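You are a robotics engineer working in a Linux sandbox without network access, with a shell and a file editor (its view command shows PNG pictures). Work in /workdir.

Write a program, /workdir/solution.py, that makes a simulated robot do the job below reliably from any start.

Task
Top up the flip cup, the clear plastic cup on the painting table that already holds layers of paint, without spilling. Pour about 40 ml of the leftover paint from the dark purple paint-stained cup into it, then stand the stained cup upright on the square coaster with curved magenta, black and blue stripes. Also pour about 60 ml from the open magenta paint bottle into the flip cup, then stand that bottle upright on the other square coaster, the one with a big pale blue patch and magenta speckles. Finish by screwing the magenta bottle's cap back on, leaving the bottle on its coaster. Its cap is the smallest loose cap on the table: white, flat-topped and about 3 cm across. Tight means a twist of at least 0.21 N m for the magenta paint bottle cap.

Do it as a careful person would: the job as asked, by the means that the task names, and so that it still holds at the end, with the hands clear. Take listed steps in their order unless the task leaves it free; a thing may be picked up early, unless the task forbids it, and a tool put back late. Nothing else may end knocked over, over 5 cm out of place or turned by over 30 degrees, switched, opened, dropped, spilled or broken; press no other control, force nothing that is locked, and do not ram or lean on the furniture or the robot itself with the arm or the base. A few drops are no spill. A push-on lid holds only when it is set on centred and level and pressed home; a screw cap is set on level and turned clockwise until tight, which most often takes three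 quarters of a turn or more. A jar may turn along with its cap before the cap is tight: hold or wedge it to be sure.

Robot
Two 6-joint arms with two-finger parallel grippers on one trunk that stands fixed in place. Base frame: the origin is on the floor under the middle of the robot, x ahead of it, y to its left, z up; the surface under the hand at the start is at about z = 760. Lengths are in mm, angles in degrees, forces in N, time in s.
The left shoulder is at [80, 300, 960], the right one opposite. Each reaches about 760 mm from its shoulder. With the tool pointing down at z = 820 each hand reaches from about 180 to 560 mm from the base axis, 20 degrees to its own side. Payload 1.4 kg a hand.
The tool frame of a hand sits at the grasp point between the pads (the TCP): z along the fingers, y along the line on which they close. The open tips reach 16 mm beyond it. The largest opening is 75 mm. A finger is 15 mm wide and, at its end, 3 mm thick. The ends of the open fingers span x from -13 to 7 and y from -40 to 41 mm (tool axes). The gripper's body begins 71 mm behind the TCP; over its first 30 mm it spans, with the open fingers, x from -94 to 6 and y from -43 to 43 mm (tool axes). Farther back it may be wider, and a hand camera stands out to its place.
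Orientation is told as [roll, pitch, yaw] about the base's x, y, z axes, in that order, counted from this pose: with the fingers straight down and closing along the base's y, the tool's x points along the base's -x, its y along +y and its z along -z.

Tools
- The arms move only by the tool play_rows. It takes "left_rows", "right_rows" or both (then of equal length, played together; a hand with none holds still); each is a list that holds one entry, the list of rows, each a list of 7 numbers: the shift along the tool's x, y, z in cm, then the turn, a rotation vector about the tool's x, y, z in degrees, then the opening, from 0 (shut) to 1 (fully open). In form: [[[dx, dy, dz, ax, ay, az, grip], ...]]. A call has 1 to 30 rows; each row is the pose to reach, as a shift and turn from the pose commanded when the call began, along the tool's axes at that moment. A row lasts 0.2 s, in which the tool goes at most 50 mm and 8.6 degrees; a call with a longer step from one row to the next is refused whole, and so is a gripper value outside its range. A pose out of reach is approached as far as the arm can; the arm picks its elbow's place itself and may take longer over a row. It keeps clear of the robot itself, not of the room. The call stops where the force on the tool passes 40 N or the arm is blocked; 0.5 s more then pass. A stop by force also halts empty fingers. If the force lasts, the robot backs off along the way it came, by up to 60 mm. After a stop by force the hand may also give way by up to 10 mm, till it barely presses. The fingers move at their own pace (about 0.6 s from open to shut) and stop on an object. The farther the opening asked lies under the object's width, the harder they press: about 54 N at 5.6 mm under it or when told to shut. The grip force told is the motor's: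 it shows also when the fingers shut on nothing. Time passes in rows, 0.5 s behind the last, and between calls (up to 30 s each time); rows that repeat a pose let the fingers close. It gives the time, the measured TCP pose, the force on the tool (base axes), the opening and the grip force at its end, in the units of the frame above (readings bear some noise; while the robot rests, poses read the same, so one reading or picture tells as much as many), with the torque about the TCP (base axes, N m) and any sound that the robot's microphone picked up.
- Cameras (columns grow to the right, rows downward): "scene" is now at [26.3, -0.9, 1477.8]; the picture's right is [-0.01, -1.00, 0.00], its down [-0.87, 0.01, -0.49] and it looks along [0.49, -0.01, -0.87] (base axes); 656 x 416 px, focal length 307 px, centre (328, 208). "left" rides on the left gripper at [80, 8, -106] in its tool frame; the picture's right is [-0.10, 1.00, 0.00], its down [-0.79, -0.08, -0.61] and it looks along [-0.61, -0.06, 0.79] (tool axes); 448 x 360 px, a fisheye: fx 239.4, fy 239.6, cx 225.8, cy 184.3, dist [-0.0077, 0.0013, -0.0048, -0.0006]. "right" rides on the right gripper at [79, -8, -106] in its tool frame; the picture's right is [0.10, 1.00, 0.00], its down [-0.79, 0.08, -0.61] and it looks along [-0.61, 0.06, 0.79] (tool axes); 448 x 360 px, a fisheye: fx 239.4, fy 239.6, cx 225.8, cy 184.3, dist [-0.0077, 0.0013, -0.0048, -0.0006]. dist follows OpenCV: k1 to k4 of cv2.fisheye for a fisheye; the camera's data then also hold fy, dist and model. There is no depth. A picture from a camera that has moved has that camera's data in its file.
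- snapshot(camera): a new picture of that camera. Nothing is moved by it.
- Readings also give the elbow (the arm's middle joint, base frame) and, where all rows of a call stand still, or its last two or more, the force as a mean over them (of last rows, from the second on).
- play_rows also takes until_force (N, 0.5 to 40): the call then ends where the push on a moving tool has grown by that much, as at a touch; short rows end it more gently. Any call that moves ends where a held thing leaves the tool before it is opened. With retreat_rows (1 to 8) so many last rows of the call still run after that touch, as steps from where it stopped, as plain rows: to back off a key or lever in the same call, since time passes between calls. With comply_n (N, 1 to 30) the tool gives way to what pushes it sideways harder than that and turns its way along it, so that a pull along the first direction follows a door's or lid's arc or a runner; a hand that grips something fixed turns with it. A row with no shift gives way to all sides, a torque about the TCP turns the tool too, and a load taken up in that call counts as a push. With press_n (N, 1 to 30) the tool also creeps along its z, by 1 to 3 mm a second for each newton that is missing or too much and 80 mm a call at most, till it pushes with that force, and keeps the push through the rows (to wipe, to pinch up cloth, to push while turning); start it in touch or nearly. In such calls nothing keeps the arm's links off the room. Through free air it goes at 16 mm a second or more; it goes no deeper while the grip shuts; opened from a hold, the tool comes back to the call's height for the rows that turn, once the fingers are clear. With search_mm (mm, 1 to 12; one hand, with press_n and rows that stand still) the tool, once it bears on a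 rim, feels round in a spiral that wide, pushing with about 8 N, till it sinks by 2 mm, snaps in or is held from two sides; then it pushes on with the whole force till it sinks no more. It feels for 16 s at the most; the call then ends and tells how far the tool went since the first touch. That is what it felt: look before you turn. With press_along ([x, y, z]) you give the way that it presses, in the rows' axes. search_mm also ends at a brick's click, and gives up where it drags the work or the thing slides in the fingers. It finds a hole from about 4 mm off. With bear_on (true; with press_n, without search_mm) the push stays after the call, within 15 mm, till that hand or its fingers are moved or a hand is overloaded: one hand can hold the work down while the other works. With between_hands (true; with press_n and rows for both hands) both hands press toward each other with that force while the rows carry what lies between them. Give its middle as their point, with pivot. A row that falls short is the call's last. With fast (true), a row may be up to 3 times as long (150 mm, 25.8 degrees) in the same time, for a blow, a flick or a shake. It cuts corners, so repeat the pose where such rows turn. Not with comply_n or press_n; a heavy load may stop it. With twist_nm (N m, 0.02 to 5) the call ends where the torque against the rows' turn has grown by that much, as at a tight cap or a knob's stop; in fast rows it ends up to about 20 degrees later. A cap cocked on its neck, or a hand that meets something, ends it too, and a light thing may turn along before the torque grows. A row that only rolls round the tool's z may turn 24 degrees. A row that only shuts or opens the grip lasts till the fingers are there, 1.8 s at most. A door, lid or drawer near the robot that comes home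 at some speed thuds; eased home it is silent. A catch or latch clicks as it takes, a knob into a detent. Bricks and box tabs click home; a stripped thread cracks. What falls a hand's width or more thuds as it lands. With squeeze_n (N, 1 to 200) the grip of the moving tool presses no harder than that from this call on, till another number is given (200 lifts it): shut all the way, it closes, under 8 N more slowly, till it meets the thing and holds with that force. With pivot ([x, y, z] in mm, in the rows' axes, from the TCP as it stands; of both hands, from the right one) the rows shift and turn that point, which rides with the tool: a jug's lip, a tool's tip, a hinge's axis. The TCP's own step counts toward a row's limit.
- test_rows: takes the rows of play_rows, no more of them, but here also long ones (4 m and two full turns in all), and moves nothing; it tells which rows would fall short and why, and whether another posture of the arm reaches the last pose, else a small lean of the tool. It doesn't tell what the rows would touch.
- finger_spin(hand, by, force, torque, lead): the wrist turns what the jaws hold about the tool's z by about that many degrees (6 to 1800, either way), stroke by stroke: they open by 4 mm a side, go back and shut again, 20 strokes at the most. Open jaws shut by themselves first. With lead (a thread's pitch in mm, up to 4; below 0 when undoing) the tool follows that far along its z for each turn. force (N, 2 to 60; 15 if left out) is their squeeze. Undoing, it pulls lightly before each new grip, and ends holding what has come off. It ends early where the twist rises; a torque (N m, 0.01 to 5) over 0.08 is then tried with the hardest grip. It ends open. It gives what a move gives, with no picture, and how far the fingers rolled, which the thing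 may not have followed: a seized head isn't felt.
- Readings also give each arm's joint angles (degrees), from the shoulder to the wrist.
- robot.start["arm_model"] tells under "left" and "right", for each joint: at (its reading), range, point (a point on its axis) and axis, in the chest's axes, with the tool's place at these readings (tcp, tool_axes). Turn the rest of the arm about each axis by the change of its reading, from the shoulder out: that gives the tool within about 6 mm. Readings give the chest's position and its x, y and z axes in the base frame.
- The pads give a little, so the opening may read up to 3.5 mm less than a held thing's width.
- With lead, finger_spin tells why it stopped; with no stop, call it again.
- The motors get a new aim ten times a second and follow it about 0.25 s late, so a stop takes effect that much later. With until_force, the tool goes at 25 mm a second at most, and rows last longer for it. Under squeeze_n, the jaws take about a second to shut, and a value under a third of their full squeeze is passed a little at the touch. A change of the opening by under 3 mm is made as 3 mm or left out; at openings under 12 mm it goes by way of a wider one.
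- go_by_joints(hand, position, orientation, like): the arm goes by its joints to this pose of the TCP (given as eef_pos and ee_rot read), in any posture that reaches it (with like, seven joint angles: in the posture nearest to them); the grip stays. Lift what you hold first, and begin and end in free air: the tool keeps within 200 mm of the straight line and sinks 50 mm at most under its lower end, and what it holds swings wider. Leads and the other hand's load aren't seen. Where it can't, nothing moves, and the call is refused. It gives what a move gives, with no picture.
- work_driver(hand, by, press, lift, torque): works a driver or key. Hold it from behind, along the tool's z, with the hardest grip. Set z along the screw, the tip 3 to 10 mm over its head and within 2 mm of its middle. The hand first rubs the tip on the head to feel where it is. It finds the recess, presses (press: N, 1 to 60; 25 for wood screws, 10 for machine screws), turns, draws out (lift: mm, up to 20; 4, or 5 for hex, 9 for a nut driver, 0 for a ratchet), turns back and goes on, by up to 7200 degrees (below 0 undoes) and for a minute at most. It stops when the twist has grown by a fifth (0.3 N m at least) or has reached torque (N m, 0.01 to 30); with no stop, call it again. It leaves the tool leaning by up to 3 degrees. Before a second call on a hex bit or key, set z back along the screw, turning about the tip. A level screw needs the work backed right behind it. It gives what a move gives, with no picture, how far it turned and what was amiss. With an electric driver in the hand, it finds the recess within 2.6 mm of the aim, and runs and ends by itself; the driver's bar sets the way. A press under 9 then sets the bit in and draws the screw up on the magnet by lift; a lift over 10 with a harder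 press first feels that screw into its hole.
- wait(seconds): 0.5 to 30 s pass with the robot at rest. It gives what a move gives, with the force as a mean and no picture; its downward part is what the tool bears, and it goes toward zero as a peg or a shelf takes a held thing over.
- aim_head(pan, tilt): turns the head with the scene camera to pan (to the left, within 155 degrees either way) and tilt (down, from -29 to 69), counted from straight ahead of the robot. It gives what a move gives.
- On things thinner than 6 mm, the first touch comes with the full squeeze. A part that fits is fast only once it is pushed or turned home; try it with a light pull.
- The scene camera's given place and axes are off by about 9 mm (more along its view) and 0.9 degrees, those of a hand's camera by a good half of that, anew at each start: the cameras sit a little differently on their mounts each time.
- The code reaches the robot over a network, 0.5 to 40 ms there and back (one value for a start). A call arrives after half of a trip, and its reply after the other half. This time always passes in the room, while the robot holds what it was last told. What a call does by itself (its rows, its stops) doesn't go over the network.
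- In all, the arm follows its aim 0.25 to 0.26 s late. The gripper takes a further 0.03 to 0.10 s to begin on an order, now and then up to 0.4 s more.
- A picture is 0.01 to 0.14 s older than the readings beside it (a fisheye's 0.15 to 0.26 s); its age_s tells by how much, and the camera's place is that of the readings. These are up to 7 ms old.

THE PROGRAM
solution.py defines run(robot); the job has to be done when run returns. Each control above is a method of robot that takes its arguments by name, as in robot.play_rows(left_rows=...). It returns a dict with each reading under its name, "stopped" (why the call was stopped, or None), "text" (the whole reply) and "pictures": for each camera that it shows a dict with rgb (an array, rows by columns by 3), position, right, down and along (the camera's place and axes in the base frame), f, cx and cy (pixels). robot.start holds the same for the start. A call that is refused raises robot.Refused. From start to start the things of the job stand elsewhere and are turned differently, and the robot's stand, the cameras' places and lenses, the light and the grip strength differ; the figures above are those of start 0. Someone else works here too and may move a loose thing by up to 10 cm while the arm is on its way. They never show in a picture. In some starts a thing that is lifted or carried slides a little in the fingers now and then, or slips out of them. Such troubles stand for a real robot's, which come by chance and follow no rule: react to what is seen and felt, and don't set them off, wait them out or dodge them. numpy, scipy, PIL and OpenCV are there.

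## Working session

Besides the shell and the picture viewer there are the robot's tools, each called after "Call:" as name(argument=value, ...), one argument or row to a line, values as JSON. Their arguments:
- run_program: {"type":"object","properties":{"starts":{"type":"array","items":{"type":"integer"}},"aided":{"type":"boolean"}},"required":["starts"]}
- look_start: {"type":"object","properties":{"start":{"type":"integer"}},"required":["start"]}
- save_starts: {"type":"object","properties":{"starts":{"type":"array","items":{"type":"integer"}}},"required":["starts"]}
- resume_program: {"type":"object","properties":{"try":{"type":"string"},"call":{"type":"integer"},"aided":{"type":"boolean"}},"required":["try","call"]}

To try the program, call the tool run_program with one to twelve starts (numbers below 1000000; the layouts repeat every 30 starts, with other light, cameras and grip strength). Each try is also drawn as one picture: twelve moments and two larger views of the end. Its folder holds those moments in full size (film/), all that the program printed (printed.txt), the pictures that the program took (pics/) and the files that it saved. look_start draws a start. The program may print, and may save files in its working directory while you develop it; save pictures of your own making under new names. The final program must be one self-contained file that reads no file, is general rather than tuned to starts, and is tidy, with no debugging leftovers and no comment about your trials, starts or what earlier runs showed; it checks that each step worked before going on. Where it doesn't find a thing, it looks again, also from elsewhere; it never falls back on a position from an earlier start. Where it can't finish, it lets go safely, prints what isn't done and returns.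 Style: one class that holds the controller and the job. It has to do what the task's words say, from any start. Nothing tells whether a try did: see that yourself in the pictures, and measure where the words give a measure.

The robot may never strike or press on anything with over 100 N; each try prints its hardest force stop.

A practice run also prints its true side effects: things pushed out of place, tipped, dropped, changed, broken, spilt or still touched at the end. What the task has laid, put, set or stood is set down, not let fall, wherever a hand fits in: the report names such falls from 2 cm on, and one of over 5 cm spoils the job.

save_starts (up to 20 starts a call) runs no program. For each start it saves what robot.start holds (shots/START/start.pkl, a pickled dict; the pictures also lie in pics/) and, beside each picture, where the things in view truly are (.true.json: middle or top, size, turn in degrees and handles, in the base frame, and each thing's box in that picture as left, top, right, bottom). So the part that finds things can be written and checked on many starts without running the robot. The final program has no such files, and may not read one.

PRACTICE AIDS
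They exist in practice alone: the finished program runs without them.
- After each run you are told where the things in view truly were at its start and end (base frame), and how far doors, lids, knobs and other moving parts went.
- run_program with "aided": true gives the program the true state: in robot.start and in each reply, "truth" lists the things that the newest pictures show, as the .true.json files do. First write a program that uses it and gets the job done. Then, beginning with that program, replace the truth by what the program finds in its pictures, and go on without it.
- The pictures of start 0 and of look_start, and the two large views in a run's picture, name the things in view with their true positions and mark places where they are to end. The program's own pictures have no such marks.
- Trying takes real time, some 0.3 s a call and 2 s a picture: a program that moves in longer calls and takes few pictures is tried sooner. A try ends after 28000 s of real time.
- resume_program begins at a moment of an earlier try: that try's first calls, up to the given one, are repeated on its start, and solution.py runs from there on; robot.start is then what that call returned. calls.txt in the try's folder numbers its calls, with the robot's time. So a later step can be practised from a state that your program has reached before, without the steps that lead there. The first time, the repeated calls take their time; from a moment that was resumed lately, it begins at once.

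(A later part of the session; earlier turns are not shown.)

View /workdir/view/a.png

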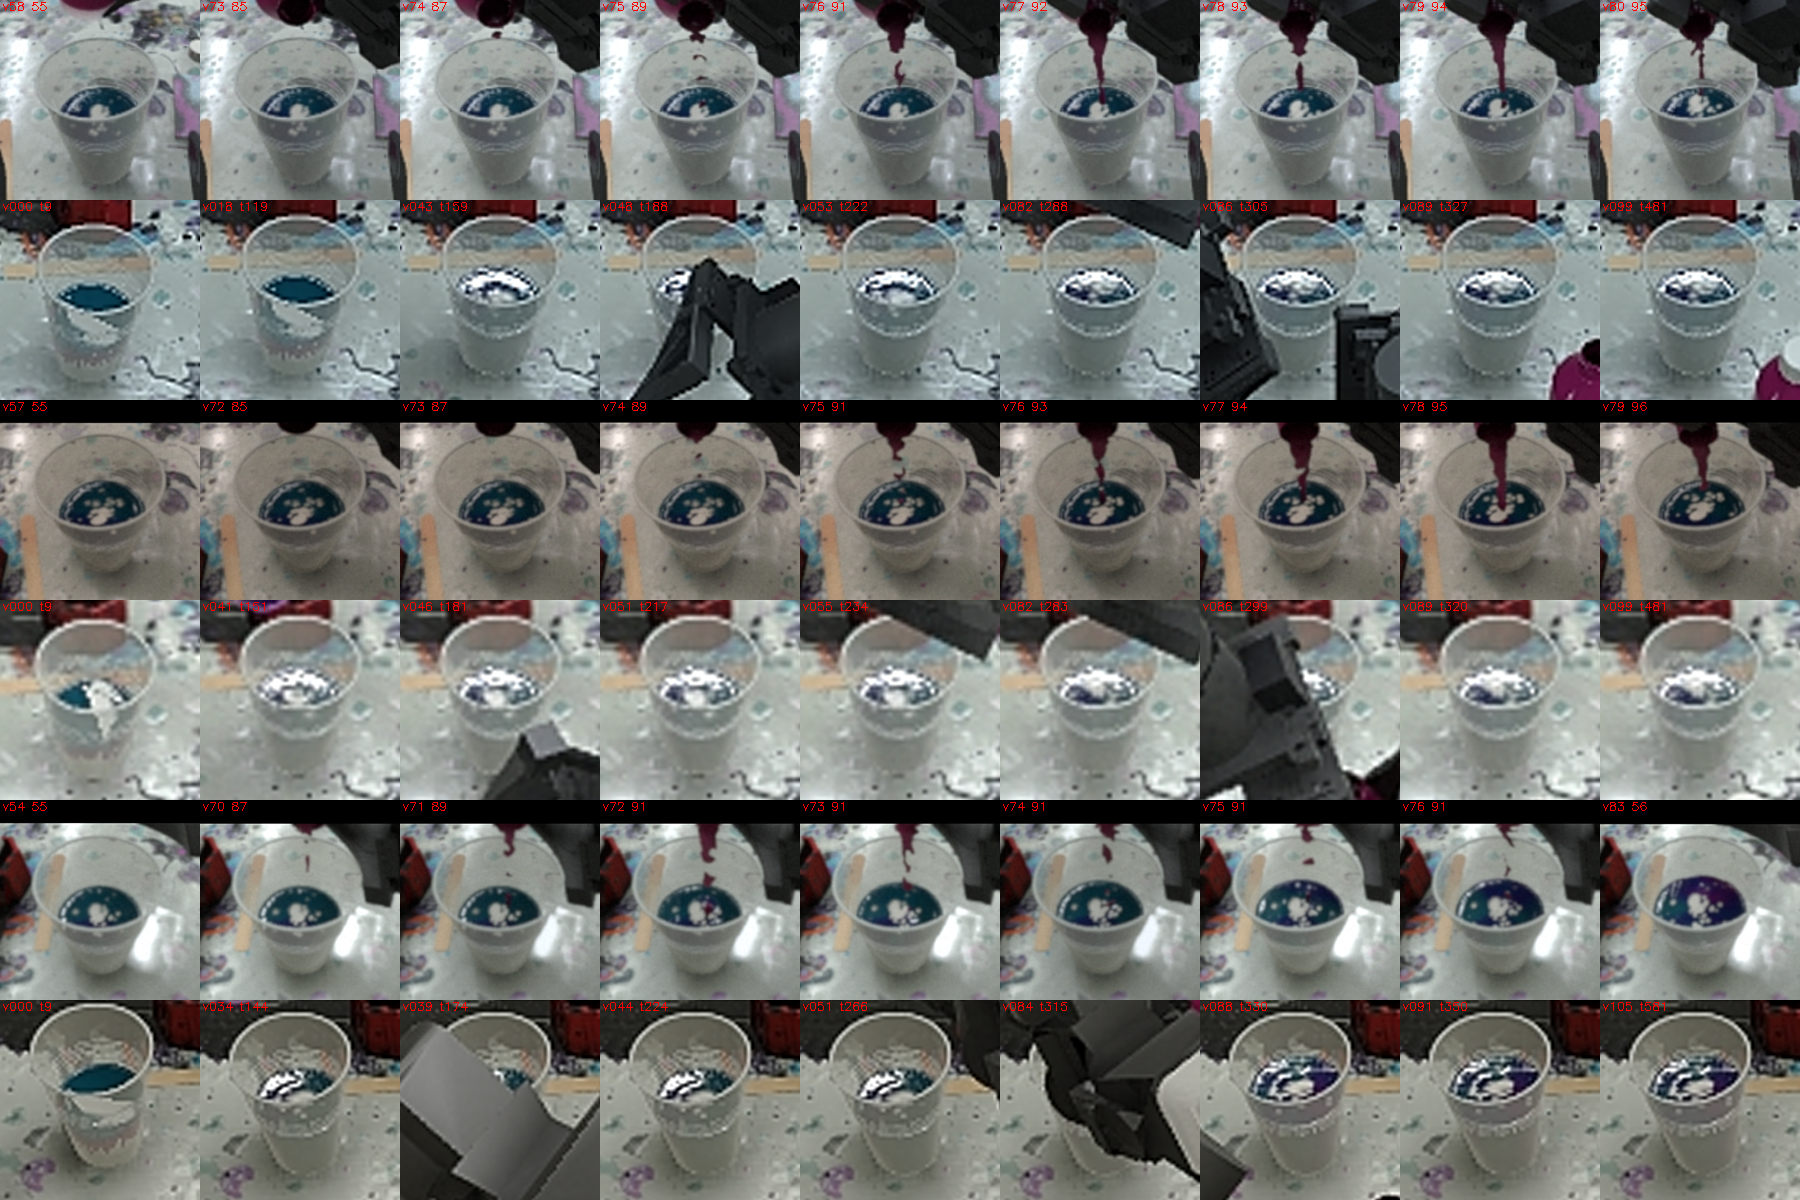

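```bash
cd /workdir; wc -l src/*.py; cat src/mk.sh; cat src/1_geometry.py src/2_vision.py
```

```text
  297 src/1_geometry.py
  273 src/2_vision.py
  424 src/3_control.py
  136 src/4_find.py
  157 src/5_handle.py
  123 src/6_pour.py
  153 src/7_cap.py
   52 src/8_job.py
   96 src/dbg.py
   15 src/dbg_body.py
   19 src/dbg_survey.py
   18 src/exp.py
 1763 total
cd /workdir/src; if [ "$1" = final ]; then cat [0-9]_*.py > ../solution.py; else cat [0-9]_*.py dbg.py $1 > ../solution.py; fi; python3 -m py_compile ../solution.py
"""Top up the flip cup from the stained cup and the magenta bottle, then cap the bottle.

Lengths are in mm and angles in degrees.  The arms' readings are corrected by matching the
hand cameras' view of the table cloth against the scene camera's; things are found by
fitting their outlines to the pictures; the free hand watches the paint level in each pour.
"""
import itertools
from functools import partial
from types import SimpleNamespace

import cv2
import numpy as np
from scipy.spatial.transform import Rotation

TABLE = 760.0
UP = np.array([0.0, 0.0, 1.0])
SIGN = {'left': 1, 'right': -1}
OTHER = {'left': 'right', 'right': 'left'}

# The arm: base turn, shoulder, elbow, wrist pitch, wrist yaw, wrist roll.
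TOOL_DOWN = np.diag([-1.0, 1.0, -1.0])
UPPER_ARM, FOREARM, WRIST_LINK, ELBOW_ZERO = 264.0, 252.25, 73.9, 13.75
WRIST = np.array([-44.0, 0.0, -166.5])
JOINT_RANGE = np.array([[-148, 173], [-88, 118], [2, 175], [-88, 88], [2, 178], [-118, 118]])
JOINT_FRICTION = np.array([0.17, 0.66, 0.38, 0.27, 0.32, 0.3])
FINGERTIP = np.array([7.0, 38.6, 13.0])
FLEX = 1.2

# Calibration of one arm: joint offsets, their part that varies with posture, shift of the
# arm's base, shift and turn of the hand camera; and that of the scene camera.
OFFSET, DRIFT, SHIFT, MOUNT = slice(0, 6), slice(6, 12), slice(12, 15), slice(15, 21)
ARM_SPREAD = np.array([0.7, 0.8, 0.8, 3.5, 3.0, 3.0, 0.1, 0.12, 0.15, 0.25, 0.25, 0.25,
                       10, 10, 8, 4.5, 4.5, 4.5, 0.35, 0.35, 0.35])
SCENE_SPREAD = np.array([4.5, 4.5, 7.0, 0.5, 0.5, 0.5])
PART = {'scene': slice(0, 6), 'left': slice(6, 27), 'right': slice(27, 48)}

# Round things as (height, radius) pairs.
CUP_SHAPE = np.array([(0, 28), (63, 37.7), (80, 39.5), (119, 44), (122.5, 46)])
FLIP_SHAPE = np.array([(0, 28), (63, 37.7), (80, 39.5), (119, 44), (121.5, 47)])
BOTTLE_SHAPE = np.array([(0, 28.5), (124, 28.5), (135, 26), (145, 20), (155, 12.8), (170, 12.5)])
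MOUTH_HEIGHT, MOUTH_RADIUS = BOTTLE_SHAPE[-1, 0], 11.3
CAP_SHAPE = np.array([(0, 15.7), (15.5, 15.7), (17, 14.7)])
COASTER_SHAPE = np.array([(0, 62), (7, 62)])
SHAPES = {'cup': CUP_SHAPE, 'flip cup': FLIP_SHAPE, 'bottle': BOTTLE_SHAPE, 'cap': CAP_SHAPE,
          'striped coaster': COASTER_SHAPE, 'pale coaster': COASTER_SHAPE}

# The coasters' faces in 1 cm cells, from pale blue (0) over grey or black (2) to magenta (9).
PATTERNS = {
    'striped coaster': ('2353241111', '4443154344', '5320023320', '1123332000', '1478775201',
                        '2678888423', '2323588524', '1123258624', '0455427854', '2411425775'),
    'pale coaster': ('1137886564', '0013674674', '0101344784', '1100245686', '1000122367',
                     '2000001136', '4000100025', '3000000025', '1210000025', '2431101212')}

GOOD_MATCH = {'cup': 0.52, 'flip cup': 0.33, 'bottle': 0.48, 'mouth': 0.8, 'cap': 0.48,
              'striped coaster': 0.75, 'pale coaster': 0.75}
WORKSPACE = np.array([500.0, 20.0, TABLE]), (290, 420)

MOVED_BY = 100
RISES = 0, 50, 110, 180
HAND_SPHERES = 27
POUR_GAP = 20
CUP_WALL = 0.7
LEVELS = np.arange(40, 115, 0.2)
USUAL_LEVEL, SKIN_HEIGHT, ML_PER_MM = 58.0, 1.2, 3.9
STOPPING_TWIST, PROVING_TWIST, JOINT_DRAG, LEAST_TURN = 0.3, 0.45, 0.13, 120

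PLACINGS = ('left', 'cup', 'striped coaster'), ('right', 'bottle', 'pale coaster')

# Each pour: millilitres, tilts to plan for, the step that keeps up a gentle flow, millilitres
# that still run out while tilting back, and the tilt past the first drops that gives the amount.
POURS = {
    'cup': SimpleNamespace(amount=40, tilts=(60, 72, 84, 94, 104), step=1.0, tail=2.7, blind=8),
    'bottle': SimpleNamespace(amount=60, tilts=(55, 70, 84, 96, 108), step=0.6, tail=5, blind=6)}

# How each thing is taken: pitch and roll of the tool, azimuths to choose from, the TCP's way
# in as (back, up) from the thing's foot, the opening, the squeeze, and the width it must have.
GRASPS = {
    'cup': SimpleNamespace(pitch=42, roll=180, azimuths=range(-135, -20, 8), opening=1.0,
                           way=((70, 135), (70, 37), (1, 35)), squeeze=25, widths=(56, 71)),
    'bottle': SimpleNamespace(pitch=12, roll=0, azimuths=range(-45, 85, 8), opening=1.0,
                              way=((90, 108), (0, 105)), squeeze=30, widths=(50, 61)),
    'cap': SimpleNamespace(pitch=65, roll=0, azimuths=range(-70, 115, 8), opening=0.75,
                           way=((4, 100), (4, 46), (4, 21)), squeeze=30, widths=(26, 35))}
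STEADYING_GRASPS = [
    SimpleNamespace(pitch=pitch, roll=roll, azimuths=range(-135, 30, 6), opening=1.0,
                    way=((56, height + 4), (3, height)), squeeze=35, widths=(50, 61))
    for pitch, roll, height in ((12, 180, 100), (7, 0, 100), (12, 0, 100), (20, 0, 62))]


def turn(vector):
    """Rotation matrix of a rotation vector."""
    return cv2.Rodrigues(np.radians(np.asarray(vector, float)))[0]


def turn_vector(matrix):
    return Rotation.from_matrix(matrix).as_rotvec(degrees=True)


def turn_onto(a, b):
    """The least rotation that takes direction a to direction b."""
    axis = np.cross(a, b)
    sine = np.linalg.norm(axis)
    return turn(axis / max(sine, 1e-9) * np.degrees(np.arctan2(sine, a @ b)))


def heading(azimuth):
    return np.array([np.cos(np.radians(azimuth)), np.sin(np.radians(azimuth)), 0.0])


def ring(count):
    return np.array([heading(360 * k / count) for k in range(count)])


def attitude(azimuth, pitch, roll=0):
    """Tool axes for fingers that point along an azimuth, pitched down from the horizontal."""
    return turn([0, 0, azimuth]) @ turn([0, pitch - 90, 0]) @ TOOL_DOWN @ turn([0, 0, roll])


def skeleton(side, q):
    """The arm's joint centres from shoulder to wrist, and the tool's place and axes."""
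    sign = SIGN[side]
    base = turn([0, 0, -sign * q[0]])
    upper = 90 - q[1]
    fore = upper - q[2] + ELBOW_ZERO
    pitch = q[3] + ELBOW_ZERO - fore
    slopes = np.radians([0, upper, fore, -pitch])
    links = np.c_[np.cos(slopes), np.zeros(4), np.sin(slopes)]
    links *= np.array([20, UPPER_ARM, FOREARM, WRIST_LINK])[:, None]
    joints = [60, 300 * sign, 960] + np.cumsum(links, 0) @ base.T
    axes = (base @ turn([0, pitch - 90, 0]) @ TOOL_DOWN
            @ turn([-sign * (q[4] - 90), 0, 0]) @ turn([0, 0, -sign * q[5]]))
    return joints, joints[3] - axes @ WRIST, axes


def forward(side, q):
    return skeleton(side, q)[1:]


def inverse(side, place, axes):
    """Joint angles for a tool pose; beyond reach the elbow angle falls below its range."""
    sign = SIGN[side]
    wrist = place + axes @ WRIST - [60, 300 * sign, 960]
    azimuth = np.degrees(np.arctan2(wrist[1], wrist[0]))
    local = turn([0, 0, -azimuth]) @ axes
    z = local[:, 2]
    pitch = np.arctan2(-z[2], z[0])
    x = np.array([-np.sin(pitch), 0, -np.cos(pitch)])
    y = np.array([z[1] * x[2], z[2] * x[0] - z[0] * x[2], -z[1] * x[0]])
    roll = np.arctan2(local[:, 0] @ y, local[:, 0] @ x)
    out = np.hypot(wrist[0], wrist[1]) - 20 - WRIST_LINK * np.cos(pitch)
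    high = wrist[2] + WRIST_LINK * np.sin(pitch)
    cosine = (out ** 2 + high ** 2 - UPPER_ARM ** 2 - FOREARM ** 2) / (2 * UPPER_ARM * FOREARM)
    bend = np.arccos(max(cosine, -1)) if cosine < 1 else 1 - cosine
    upper = np.arctan2(high, out) + np.arctan2(FOREARM * np.sin(bend),
                                               UPPER_ARM + FOREARM * np.cos(bend))
    q = np.degrees([0, -upper, bend, pitch + upper - bend,
                    sign * np.arcsin(np.clip(z[1], -1, 1)), -sign * roll])
    return q + [-sign * azimuth, 90, ELBOW_ZERO, -ELBOW_ZERO, 90, 0]


def joint_margin(q):
    """Least angle that is left to a joint's stop or to the stretched elbow."""
    q = np.atleast_2d(q)
    return min((q - JOINT_RANGE[:, 0]).min(), (JOINT_RANGE[:, 1] - q).min(),
               (q[:, 2].min() - ELBOW_ZERO - 14) / 2)


def straight(start, end):
    """Closely spaced poses on the straight way from one pose to another."""
    shift, rotation = end[0] - start[0], turn_vector(start[1].T @ end[1])
    count = int(max(np.linalg.norm(shift) / 15, np.linalg.norm(rotation) / 4)) + 1
    return [(start[0] + shift * k / count, start[1] @ turn(rotation * k / count))
            for k in range(1, count + 1)]


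def to_pixels(view, rays):
    """Pixels of directions given in the camera's axes."""
    if view.lens is None:
        return rays[..., :2] / np.maximum(rays[..., 2:], 1e-3) * view.focal + view.centre
    radius = np.maximum(np.hypot(rays[..., 0], rays[..., 1]), 1e-9)
    angle = np.minimum(np.arctan2(radius, rays[..., 2]), 1.5)
    scale = angle * np.polyval(view.lens, angle ** 2) / radius
    return rays[..., :2] * scale[..., None] * view.focal + view.centre


def project(view, points):
    return to_pixels(view, (points - view.place) @ view.axes)


def to_rays(view, pixels):
    """Directions of pixels, in the camera's axes."""
    flat = (pixels - view.centre) / view.focal
    if view.lens is None:
        return np.concatenate([flat, np.ones_like(flat[..., :1])], -1)
    radius = np.maximum(np.linalg.norm(flat, axis=-1, keepdims=True), 1e-9)
    angle = radius
    for _ in range(4):
        angle = radius / np.polyval(view.lens, angle ** 2)
    return np.concatenate([flat * np.sin(angle) / radius, np.cos(angle)], -1)


def on_table(view, pixels):
    rays = to_rays(view, pixels) @ view.axes.T
    return view.place + rays * (TABLE - view.place[2]) / np.minimum(rays[..., 2:], -1e-3)


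def sample(image, pixels, smoothing=cv2.INTER_LINEAR):
    """Values of an image at an array of pixels; zero outside."""
    grid = np.clip(pixels, -9, 999).astype(np.float32).reshape(-1, 2)
    padded = np.zeros((-(-len(grid) // 512) * 512, 2), np.float32)
    padded[:len(grid)] = grid
    values = cv2.remap(image, padded.reshape(-1, 512, 2), None, smoothing)
    return values.reshape(len(padded), -1)[:len(grid)].reshape(pixels.shape[:-1] + image.shape[2:])


def hide(mask, view, points):
    """Clear the part of a mask that a convex body covers."""
    points = points[(points - view.place) @ view.axes[:, 2] > 5]
    if len(points) > 2:
        hull = cv2.convexHull(np.clip(project(view, points), -999, 1999).astype(np.int32))
        cv2.fillConvexPoly(mask, hull, 0)


def blur(image, sigma):
    return cv2.GaussianBlur(image, (0, 0), sigma)


def texture(rgb):
    """Band-passed half-size picture that does not depend on exposure."""
    small = cv2.resize(rgb, None, fx=0.5, fy=0.5, interpolation=cv2.INTER_AREA)
    small = np.log(small.astype(np.float32) + 20)
    return blur(small, 0.7) - blur(small, 4)


def match_cloth(view, scene, search, half=9):
    """Pairs of pixels that show the same spot of the table in a hand's and the scene view."""
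    height, width = view.rgb.shape[:2]
    grid = np.dstack(np.meshgrid(np.arange(width), np.arange(height))).astype(float)
    spots = on_table(view, grid)
    pixels = project(scene, spots)
    usable = (sample(scene.cloth, pixels) > 0.5) & (view.open > 0.5)
    usable &= np.linalg.norm(spots - view.place, axis=-1) < 7 * (view.place[2] - TABLE)
    seen = texture(view.rgb)
    expected = texture(sample(scene.rgb, pixels, cv2.INTER_CUBIC))
    expected = cv2.copyMakeBorder(expected, *[search] * 4, cv2.BORDER_CONSTANT, value=0)
    pairs = []
    for y, x in itertools.product(range(half, height // 2 - half, half - 1),
                                  range(half, width // 2 - half, half - 1)):
        patch = seen[y - half:y + half + 1, x - half:x + half + 1]
        if usable[2 * (y - half):2 * (y + half), 2 * (x - half):2 * (x + half)].mean() < 0.7:
            continue
        around = expected[y - half:y + half + 1 + 2 * search, x - half:x + half + 1 + 2 * search]
        likeness = cv2.matchTemplate(around, patch, cv2.TM_CCOEFF_NORMED)
        _, best, _, (i, j) = cv2.minMaxLoc(likeness)
        if best < 0.6 or patch.std() < 0.015 or not (0 < i < 2 * search and 0 < j < 2 * search):
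            continue
        n = likeness[j - 1:j + 2, i - 1:i + 2].astype(float)
        mixed = (n[0, 2] + n[2, 0] - n[0, 0] - n[2, 2]) / 4
        bend = np.array([[2 * best - n[1, 0] - n[1, 2], mixed],
                         [mixed, 2 * best - n[0, 1] - n[2, 1]]])
        if np.linalg.eigvalsh(bend)[0] > 0.015:
            peak = np.linalg.solve(bend, [n[1, 2] - n[1, 0], n[2, 1] - n[0, 1]]) / 2
            pairs.append([x, y, *(peak + [x + i - search, y + j - search])])
    pairs = 2 * np.reshape(pairs, (-1, 4)) + 0.5
    return pairs[:, :2], project(scene, on_table(view, pairs[:, 2:]))


def arm_spheres(side, joints, place, axes, width):
    """Spheres (centre, radius) that cover the hand, its camera and the arm."""
    half = width / 2
    hand = [(x, sign * (half + y), z, radius) for sign in (-1, 1) for x, y, z, radius in (
        (-3, 1, 7, 8), (-6, 3, -14, 11), (-28, 2, -18, 8), (-6, 10, -44, 14),
        (-42, 8, -42, 13), (-76, 5, -56, 11))]
    hand += [(x, y, -86, 17) for x in (-78, -44, -10) for y in (-28, 0, 28)]
    hand += [(-44, 0, z, 35) for z in (-122, -152, -180)]
    hand += [(28, 0, -100, 9), (52, 0, -103, 9), (80, 8 * SIGN[side], -106, 22)]
    hand = np.array(hand, float)
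    hand[:, :3] = place + hand[:, :3] @ axes.T
    links = [np.c_[np.linspace(joints[k], joints[k + 1], count), np.full(count, radius)]
             for k, count, radius in ((0, 4, 48), (1, 7, 42), (2, 3, 38))]
    return np.vstack([hand] + links)


def skin(shape):
    """Points all over a round thing, in its own axes."""
    heights = np.unique(np.r_[shape[:, 0], np.arange(0, shape[-1, 0], 16)])
    return np.vstack([ring(15) * np.interp(z, *shape.T) + z * UP for z in heights])


def distance_to(shape, points):
    """Distance of points from an upright round thing at the origin; negative inside."""
    radius = np.maximum(np.interp(points[..., 2] - 8, *shape.T),
                        np.interp(points[..., 2] + 8, *shape.T))
    aside, above = np.hypot(points[..., 0], points[..., 1]) - radius, points[..., 2] - shape[-1, 0]
    return (np.hypot(np.maximum(aside, 0), np.maximum(above, 0))
            + np.minimum(np.maximum(aside, above), 0))


def edge_field(view, sigma):
    """Strength and doubled direction of the colour edges in a view."""
    if sigma not in view.edges:
        image = np.log(view.rgb.astype(np.float32) + 25)
        grey = image.mean(-1, keepdims=True)
        image = blur(grey + 1.5 * blur(image - grey, 0.6), 0.6 * sigma)
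        dx, dy = (cv2.Sobel(image, cv2.CV_32F, a, 1 - a, scale=0.125) for a in (1, 0))
        field = np.dstack([(dx * dx - dy * dy).sum(-1), 2 * (dx * dy).sum(-1)])
        energy = np.linalg.norm(field, axis=-1, keepdims=True)
        floor = 1.5 * np.median(energy)
        if sigma < 1:
            field = field / (energy + floor) ** 0.75 / (8 * floor) ** 0.25
        else:
            field = field / (energy + floor)
        view.edges[sigma] = blur(field, 0.8 * sigma)
    return view.edges[sigma]


def edge_match(view, sigma, points, directions):
    """How clearly a view shows edges that run through these points along these directions."""
    pixels = project(view, points)
    x, y = np.moveaxis(project(view, points + directions) - pixels, -1, 0)
    normals = np.dstack([y * y - x * x, -2 * x * y]) / (x * x + y * y + 1e-9)[..., None]
    return (sample(edge_field(view, sigma), pixels) * normals).sum(-1)


def outline(shape, eyes):
    """Points, directions and weights of a round thing's outline as seen from several places."""
    height = shape[-1, 0]
    reach = np.hypot(eyes[:, :1], eyes[:, 1:2])
    levels = (np.arange(12) + 0.5) / 12 * height if height > 30 else np.array([5.0, 11.0])
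    radii = np.interp(levels, *shape.T)
    slopes = (np.interp(levels + 2, *shape.T) - np.interp(levels - 2, *shape.T)) / 4
    cosines = (radii + slopes * (eyes[:, 2:] - levels)) / reach
    sides = np.arccos(np.clip(cosines, -1, 1))
    rim = np.linspace(-np.pi, np.pi, 24 if shape[-1, 1] > 13 else 8, endpoint=False)
    foot = np.linspace(-1.1, 1.1, 7)
    rings = np.r_[rim, foot]
    angles = np.c_[sides, -sides, np.tile(rings, (len(eyes), 1))]
    angles += np.arctan2(eyes[:, 1:2], eyes[:, :1])
    outward = np.dstack([np.cos(angles), np.sin(angles), np.zeros_like(angles)])
    radii = np.r_[radii, radii, np.full(len(rim), shape[-1, 1]), np.full(len(foot), shape[0, 1])]
    levels = np.r_[levels, levels, np.full(len(rim), height), np.zeros(len(foot))]
    points = outward * radii[:, None] + levels[:, None] * UP
    directions = outward[..., [1, 0, 2]] * [-1, 1, 0]
    count = 2 * len(slopes)
    directions[:, :count] = outward[:, :count] * np.r_[slopes, slopes][:, None] + UP
    seen = np.abs(cosines) < 0.93
    weights = np.c_[seen, seen, (eyes[:, 2:] > height) | (np.abs(rim) < 1.3),
                    np.repeat(seen[:, :1], len(foot), 1)]
    return points, directions, weights


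def paint_map(view, name):
    """How much each pixel has the colour of the bottle or of the stained cup."""
    red, green, blue = np.moveaxis(blur(view.rgb.astype(np.float32), 0.8), -1, 0)
    total = red + green + blue + 30
    if name != 'cup':
        tint = np.minimum(np.minimum(red - green, 2 * (red - blue)), 3 * (blue - green)) / total
        return np.clip(tint * 12 - 0.6, 0, 1)
    dark = np.clip((0.55 - green / np.percentile(green, 70)) * 5, 0, 1)
    return dark * np.clip((blue - red) / total * 10 + 0.6, 0, 1)


def likeness(name, view, feet, axes, mask, sigma):
    """Match and visible share of a round thing at each of many poses in one view."""
    shape = SHAPES[name]
    height, radius = shape[-1]
    eyes = np.einsum('ni,nij->nj', view.place - feet, axes)
    toward = eyes[:, None] * [1, 1, 0] / np.hypot(eyes[:, :1], eyes[:, 1:2])[..., None]
    circle = ring(24)[None]

    def turned(local):
        return local @ axes.transpose(0, 2, 1)

    def pixels_of(local):
        return project(view, feet[:, None] + turned(local))

    def mean_of(values, pixels, weights=1, slack=1):
        visible = weights * sample(mask, pixels)
        return (values * visible).sum(1) / (visible.sum(1) + slack)

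    def edges_along(points, directions, weights=1):
        edges = edge_match(view, sigma, feet[:, None] + turned(points), turned(directions))
        return mean_of(edges, pixels_of(points), weights, 4)

    def across(*offsets):
        levels = np.linspace(0.1, 0.9, 6)[:, None] * height
        return pixels_of(np.concatenate(
            [np.cross(UP, toward) * (share * np.interp(levels, *shape.T) + extra) + levels * UP
             for share, extra in offsets], 1))

    points, directions, weights = outline(shape, eyes)
    match = edges_along(points, directions, weights)
    grey = np.log(blur(view.rgb.mean(-1, dtype=np.float32), 0.6 * sigma) + 15)
    if name == 'cap' and feet[0, 2] < TABLE + 30:
        middle, inner, outer = (sample(grey, pixels_of(circle * r + height * UP))
                                for r in (7, 12.5, 18.5))
        side = sample(grey, pixels_of(points[:, -7:] + 8 * UP))
        uneven = np.c_[middle, inner].std(1, keepdims=True)
        step = (inner - outer) / (0.03 + 2 * uneven)
        step = np.maximum(np.tanh(step), 0.4 * np.tanh(-step)).mean(1)
        shaded = np.tanh((middle.mean(1, keepdims=True) - side) / (0.06 + 2 * uneven)).mean(1)
        match = np.sqrt(np.maximum(match, 0) * step * (0.6 + 0.4 * shaded))
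    elif name == 'flip cup':
        paint = circle * (np.interp(view.level, *shape.T) - CUP_WALL) + view.level * UP
        rim, wall = pixels_of(circle * radius + height * UP), across((-0.6, 0), (0.6, 0))
        outward = rim - rim.mean(1, keepdims=True)
        outward *= (1.5 + sigma) / (np.linalg.norm(outward, axis=-1, keepdims=True) + 1e-9)
        ridge = 2 * sample(grey, rim) - sample(grey, rim + outward) - sample(grey, rim - outward)
        dark = np.clip((np.percentile(grey, 70) - 0.7 - sample(grey, wall)) * 5, 0, 1)
        match = (0.6 * match + 0.25 * edges_along(paint, np.cross(UP, circle))
                 + 0.2 * mean_of(np.tanh(10 * ridge), rim) - 0.4 * mean_of(dark, wall))
    elif name != 'cap':
        painted = paint_map(view, name)
        inside, outside = across((-0.7, 0), (0, 0), (0.7, 0)), across((-1, -14), (1, 14))
        match = (0.6 * match + 0.4 * mean_of(sample(painted, inside), inside)
                 - 0.24 * mean_of(sample(painted, outside), outside))
    return match, (weights * sample(mask, pixels_of(points))).sum(1) / weights.sum(1)


def joint_likeness(name, views, masks, feet, axes, sigma):
    """The match over all views, each counted by how much of the thing it shows."""
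    total, weight = 0, 0
    for view, mask in zip(views, masks):
        match, share = likeness(name, view, feet, axes, mask, sigma)
        share = np.clip(2 * share - 0.4, 0, 1)
        total, weight = total + match * share, weight + share
    return total / np.maximum(weight, 0.7)


def upright(count):
    return np.broadcast_to(np.eye(3), (count, 3, 3))


def grid_around(centre, reach, step):
    x, y = (np.arange(-r, r + step / 2, step) for r in np.broadcast_to(reach, 2))
    return centre + np.dstack([*np.meshgrid(x, y, indexing='ij'), np.zeros((len(x), len(y)))])


def search_round(name, views, masks, centre, reach, taken=()):
    """Best foot point of an upright round thing near a centre, and its match."""
    feet = grid_around(centre, reach, 3 if name == 'cap' else 5).reshape(-1, 3)
    for foot, radius in taken:
        free = np.linalg.norm((feet - foot)[:, :2], axis=1) > radius
        feet = feet[free] if free.any() else feet
    match = np.concatenate([joint_likeness(name, views, masks, part, upright(len(part)), 1.6)
                            for part in np.array_split(feet, len(feet) // 3000 + 1)])
    results = []
    for _ in range(3):
        foot = feet[match.argmax()]
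        match[np.linalg.norm(feet - foot, axis=1) < 20] = -1
        for step, sigma in ((1.5, 1.0), (0.7, 0.7), (0.25, 0.7)):
            near = grid_around(foot, 3 * step, step).reshape(-1, 3)
            foot = near[joint_likeness(name, views, masks, near, upright(len(near)), sigma).argmax()]
        results.append((foot, joint_likeness(name, views, masks, foot[None], upright(1), 1.0)[0]))
    return max(results, key=lambda result: result[1])


def search_coaster(name, views, masks, centre, reach):
    """Best middle of a coaster near a centre by its pattern of magenta, and its match."""
    step, half = 3, 24
    spots = grid_around(centre, np.add(reach, step * half), step)
    total, weight = 0, 1e-3
    for view, mask in zip(views, masks):
        redness = blur(view.rgb[..., 0].astype(np.float32) - view.rgb[..., 1], 1)
        pixels = project(view, spots + COASTER_SHAPE[-1, 0] * UP)
        values, visible = sample(redness, pixels), sample(mask, pixels)
        if visible.max() > 0.5:
            total = total + (values - np.median(values[visible > 0.5])) * visible
            weight = weight + visible
    if np.isscalar(total):
        return centre, 0.0
    top_view = blur((total / weight).astype(np.float32), 0.8)
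    pattern = np.pad(np.array([list(row) for row in PATTERNS[name]], np.float32) - 2, 1)
    cells = grid_around(np.zeros(3), step * half, step)
    match = np.max([
        cv2.matchTemplate(top_view, sample(pattern, (cells @ turn([0, 0, yaw]))[..., 1::-1] / 9.8 + 5.5),
                          cv2.TM_CCOEFF_NORMED) for yaw in range(0, 360, 6)], 0)
    match *= cv2.blur((weight > 0.5).astype(np.float32), (33, 33))[half:-half, half:-half] > 0.5
    row, column = np.unravel_index(match.argmax(), match.shape)
    return spots[row + half, column + half], float(match.max())


def search_mouth(view, centre):
    """Best middle of the bottle's mouth near a centre at that height, and its match."""
    circle, painted = ring(36)[None], paint_map(view, 'bottle')
    for reach, step, sigma in ((16, 0.8, 1.0), (1.5, 0.15, 0.7)):
        centres = grid_around(centre, reach, step).reshape(-1, 1, 3)
        match = edge_match(view, sigma, centres + MOUTH_RADIUS * circle, np.cross(UP, circle)).mean(1)
        match *= sample(painted, project(view, centres + 0.75 * MOUTH_RADIUS * circle)).mean(1)
        centre = centres[match.argmax(), 0]
    return centre, match.max()


def fit_pose(name, views, masks, pivot, foot, axes, spread):
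    """Best pose of a round thing near a guess, its match and that of the guess.

    The rows of spread are the likely shifts and turns about the pivot.
    """
    random = np.random.default_rng(0)
    mean, scatter = np.zeros(len(spread)), np.eye(len(spread))
    for sigma in (3.0, 3.0, 1.6, 1.6, 1.0, 1.0, 0.7, 0.7, 0.7):
        trials = random.multivariate_normal(mean, scatter, 500)
        trials[0] = mean
        changes = trials @ spread
        rotations = Rotation.from_rotvec(changes[:, 3:], degrees=True).as_matrix()
        feet = pivot + changes[:, :3] + rotations @ (foot - pivot)
        match = joint_likeness(name, views, masks, feet, rotations @ axes, sigma)
        best = trials[np.argsort(0.004 * (trials ** 2).sum(1) - match)[:40]]
        mean, scatter = best.mean(0), 1.5 * np.cov(best.T) + 1e-4 * np.eye(len(spread))
    feet, axes = np.array([feet[0], foot]), np.array([rotations[0] @ axes, axes])
    return feet[0], axes[0], *joint_likeness(name, views, masks, feet, axes, 1.0)


def make_gauge(view, foot):
    """Pixels of the flip cup's far inner wall, of the stream's way and of the surroundings."""
    away = np.degrees(np.arctan2(*(foot - view.place)[1::-1]))
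    arc = np.array([heading(away + angle) for angle in np.linspace(-60, 60, 49)])
    radii = np.interp(LEVELS, *FLIP_SHAPE.T) - CUP_WALL
    points = radii[:, None, None] * arc + LEVELS[:, None, None] * UP
    rays = view.place - foot - points
    at_rim = points + rays * (FLIP_SHAPE[-1, 0] - points[..., 2:]) / rays[..., 2:]
    window = np.arange(-32, 33)[:, None, None] * heading(away + 90) + np.arange(90, 145)[:, None] * UP
    around = np.zeros(view.open.shape, np.uint8)
    cv2.circle(around, tuple(project(view, foot + 30 * UP).astype(int).tolist()), 75, 1, -1)
    hide(around, view, foot + np.vstack([ring(16) * 40 + z * UP for z in (50, 150)]))
    bare = np.ones(view.open.shape, np.float32)
    hide(bare, view, foot + np.vstack([ring(24) * 40 + z * UP for z in (30, view.level + 5)]))
    return SimpleNamespace(
        wall=project(view, foot + points), showing=np.hypot(at_rim[..., 0], at_rim[..., 1]) < 41,
        window=project(view, foot + window), bare=bare, green=view.rgb[..., 1].astype(np.float32),
        around=np.argwhere(around * view.open > 0.5)[:, ::-1].astype(float),
        first=detail(view.rgb), creep=np.zeros(2))


def detail(rgb):
    grey = np.log(rgb.mean(-1, dtype=np.float32) + 20)
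    return blur(grey, 1) - blur(grey, 4)


def track_creep(gauge, view):
    """Follow the slow creep of the resting camera by the flip cup's surroundings."""
    now, first = detail(view.rgb), sample(gauge.first, gauge.around)
    slope = np.c_[tuple(sample(part, gauge.around) for part in np.gradient(gauge.first)[::-1])]
    for tolerance in np.geomspace(0.05, 0.012, 10):
        error = first - sample(now, gauge.around + gauge.creep)
        weighted = slope.T / (1 + (error / tolerance) ** 2) ** 2
        gauge.creep += np.linalg.solve(weighted @ slope + 1e-6 * np.eye(2), weighted @ error)


def paint_level(gauge, view, lowest, highest):
    """Height at which the far wall changes from paint to bare plastic, and its contrast."""
    track_creep(gauge, view)
    grey = sample(view.rgb[..., :2].mean(-1, dtype=np.float32), gauge.wall + gauge.creep)
    step = 10
    contrast = np.zeros_like(grey)
    contrast[step:-step] = (grey[2 * step:] - grey[:-2 * step]) * gauge.showing[:-2 * step]
    contrast = blur(contrast, 2).clip(0).sum(1) / (gauge.showing.sum(1) + 6) / np.median(grey[-100:])
    contrast[(LEVELS < lowest) | (LEVELS > highest)] = 0
    peak = (contrast - 0.7 * contrast.max()).clip(0) * (np.abs(LEVELS - LEVELS[contrast.argmax()]) < 4)
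    return (peak @ LEVELS + 1e-9 * lowest) / (peak.sum() + 1e-9), contrast.max()


def stream_shows(gauge, view, mask):
    """Whether falling paint darkens the space over the flip cup's paint."""
    mask = cv2.erode(mask, np.ones((9, 9))) * gauge.bare
    first = sample(gauge.green, gauge.window)
    usable = (sample(mask, gauge.window) > 0.5) & (first > 0.7 * np.median(first))
    now = sample(view.rgb[..., 1].astype(np.float32), gauge.window + gauge.creep)
    ratio = ((now + 10) / (first + 10))[usable]
    return usable.any() and (ratio < 0.6 * np.median(ratio)).sum() > 14
```

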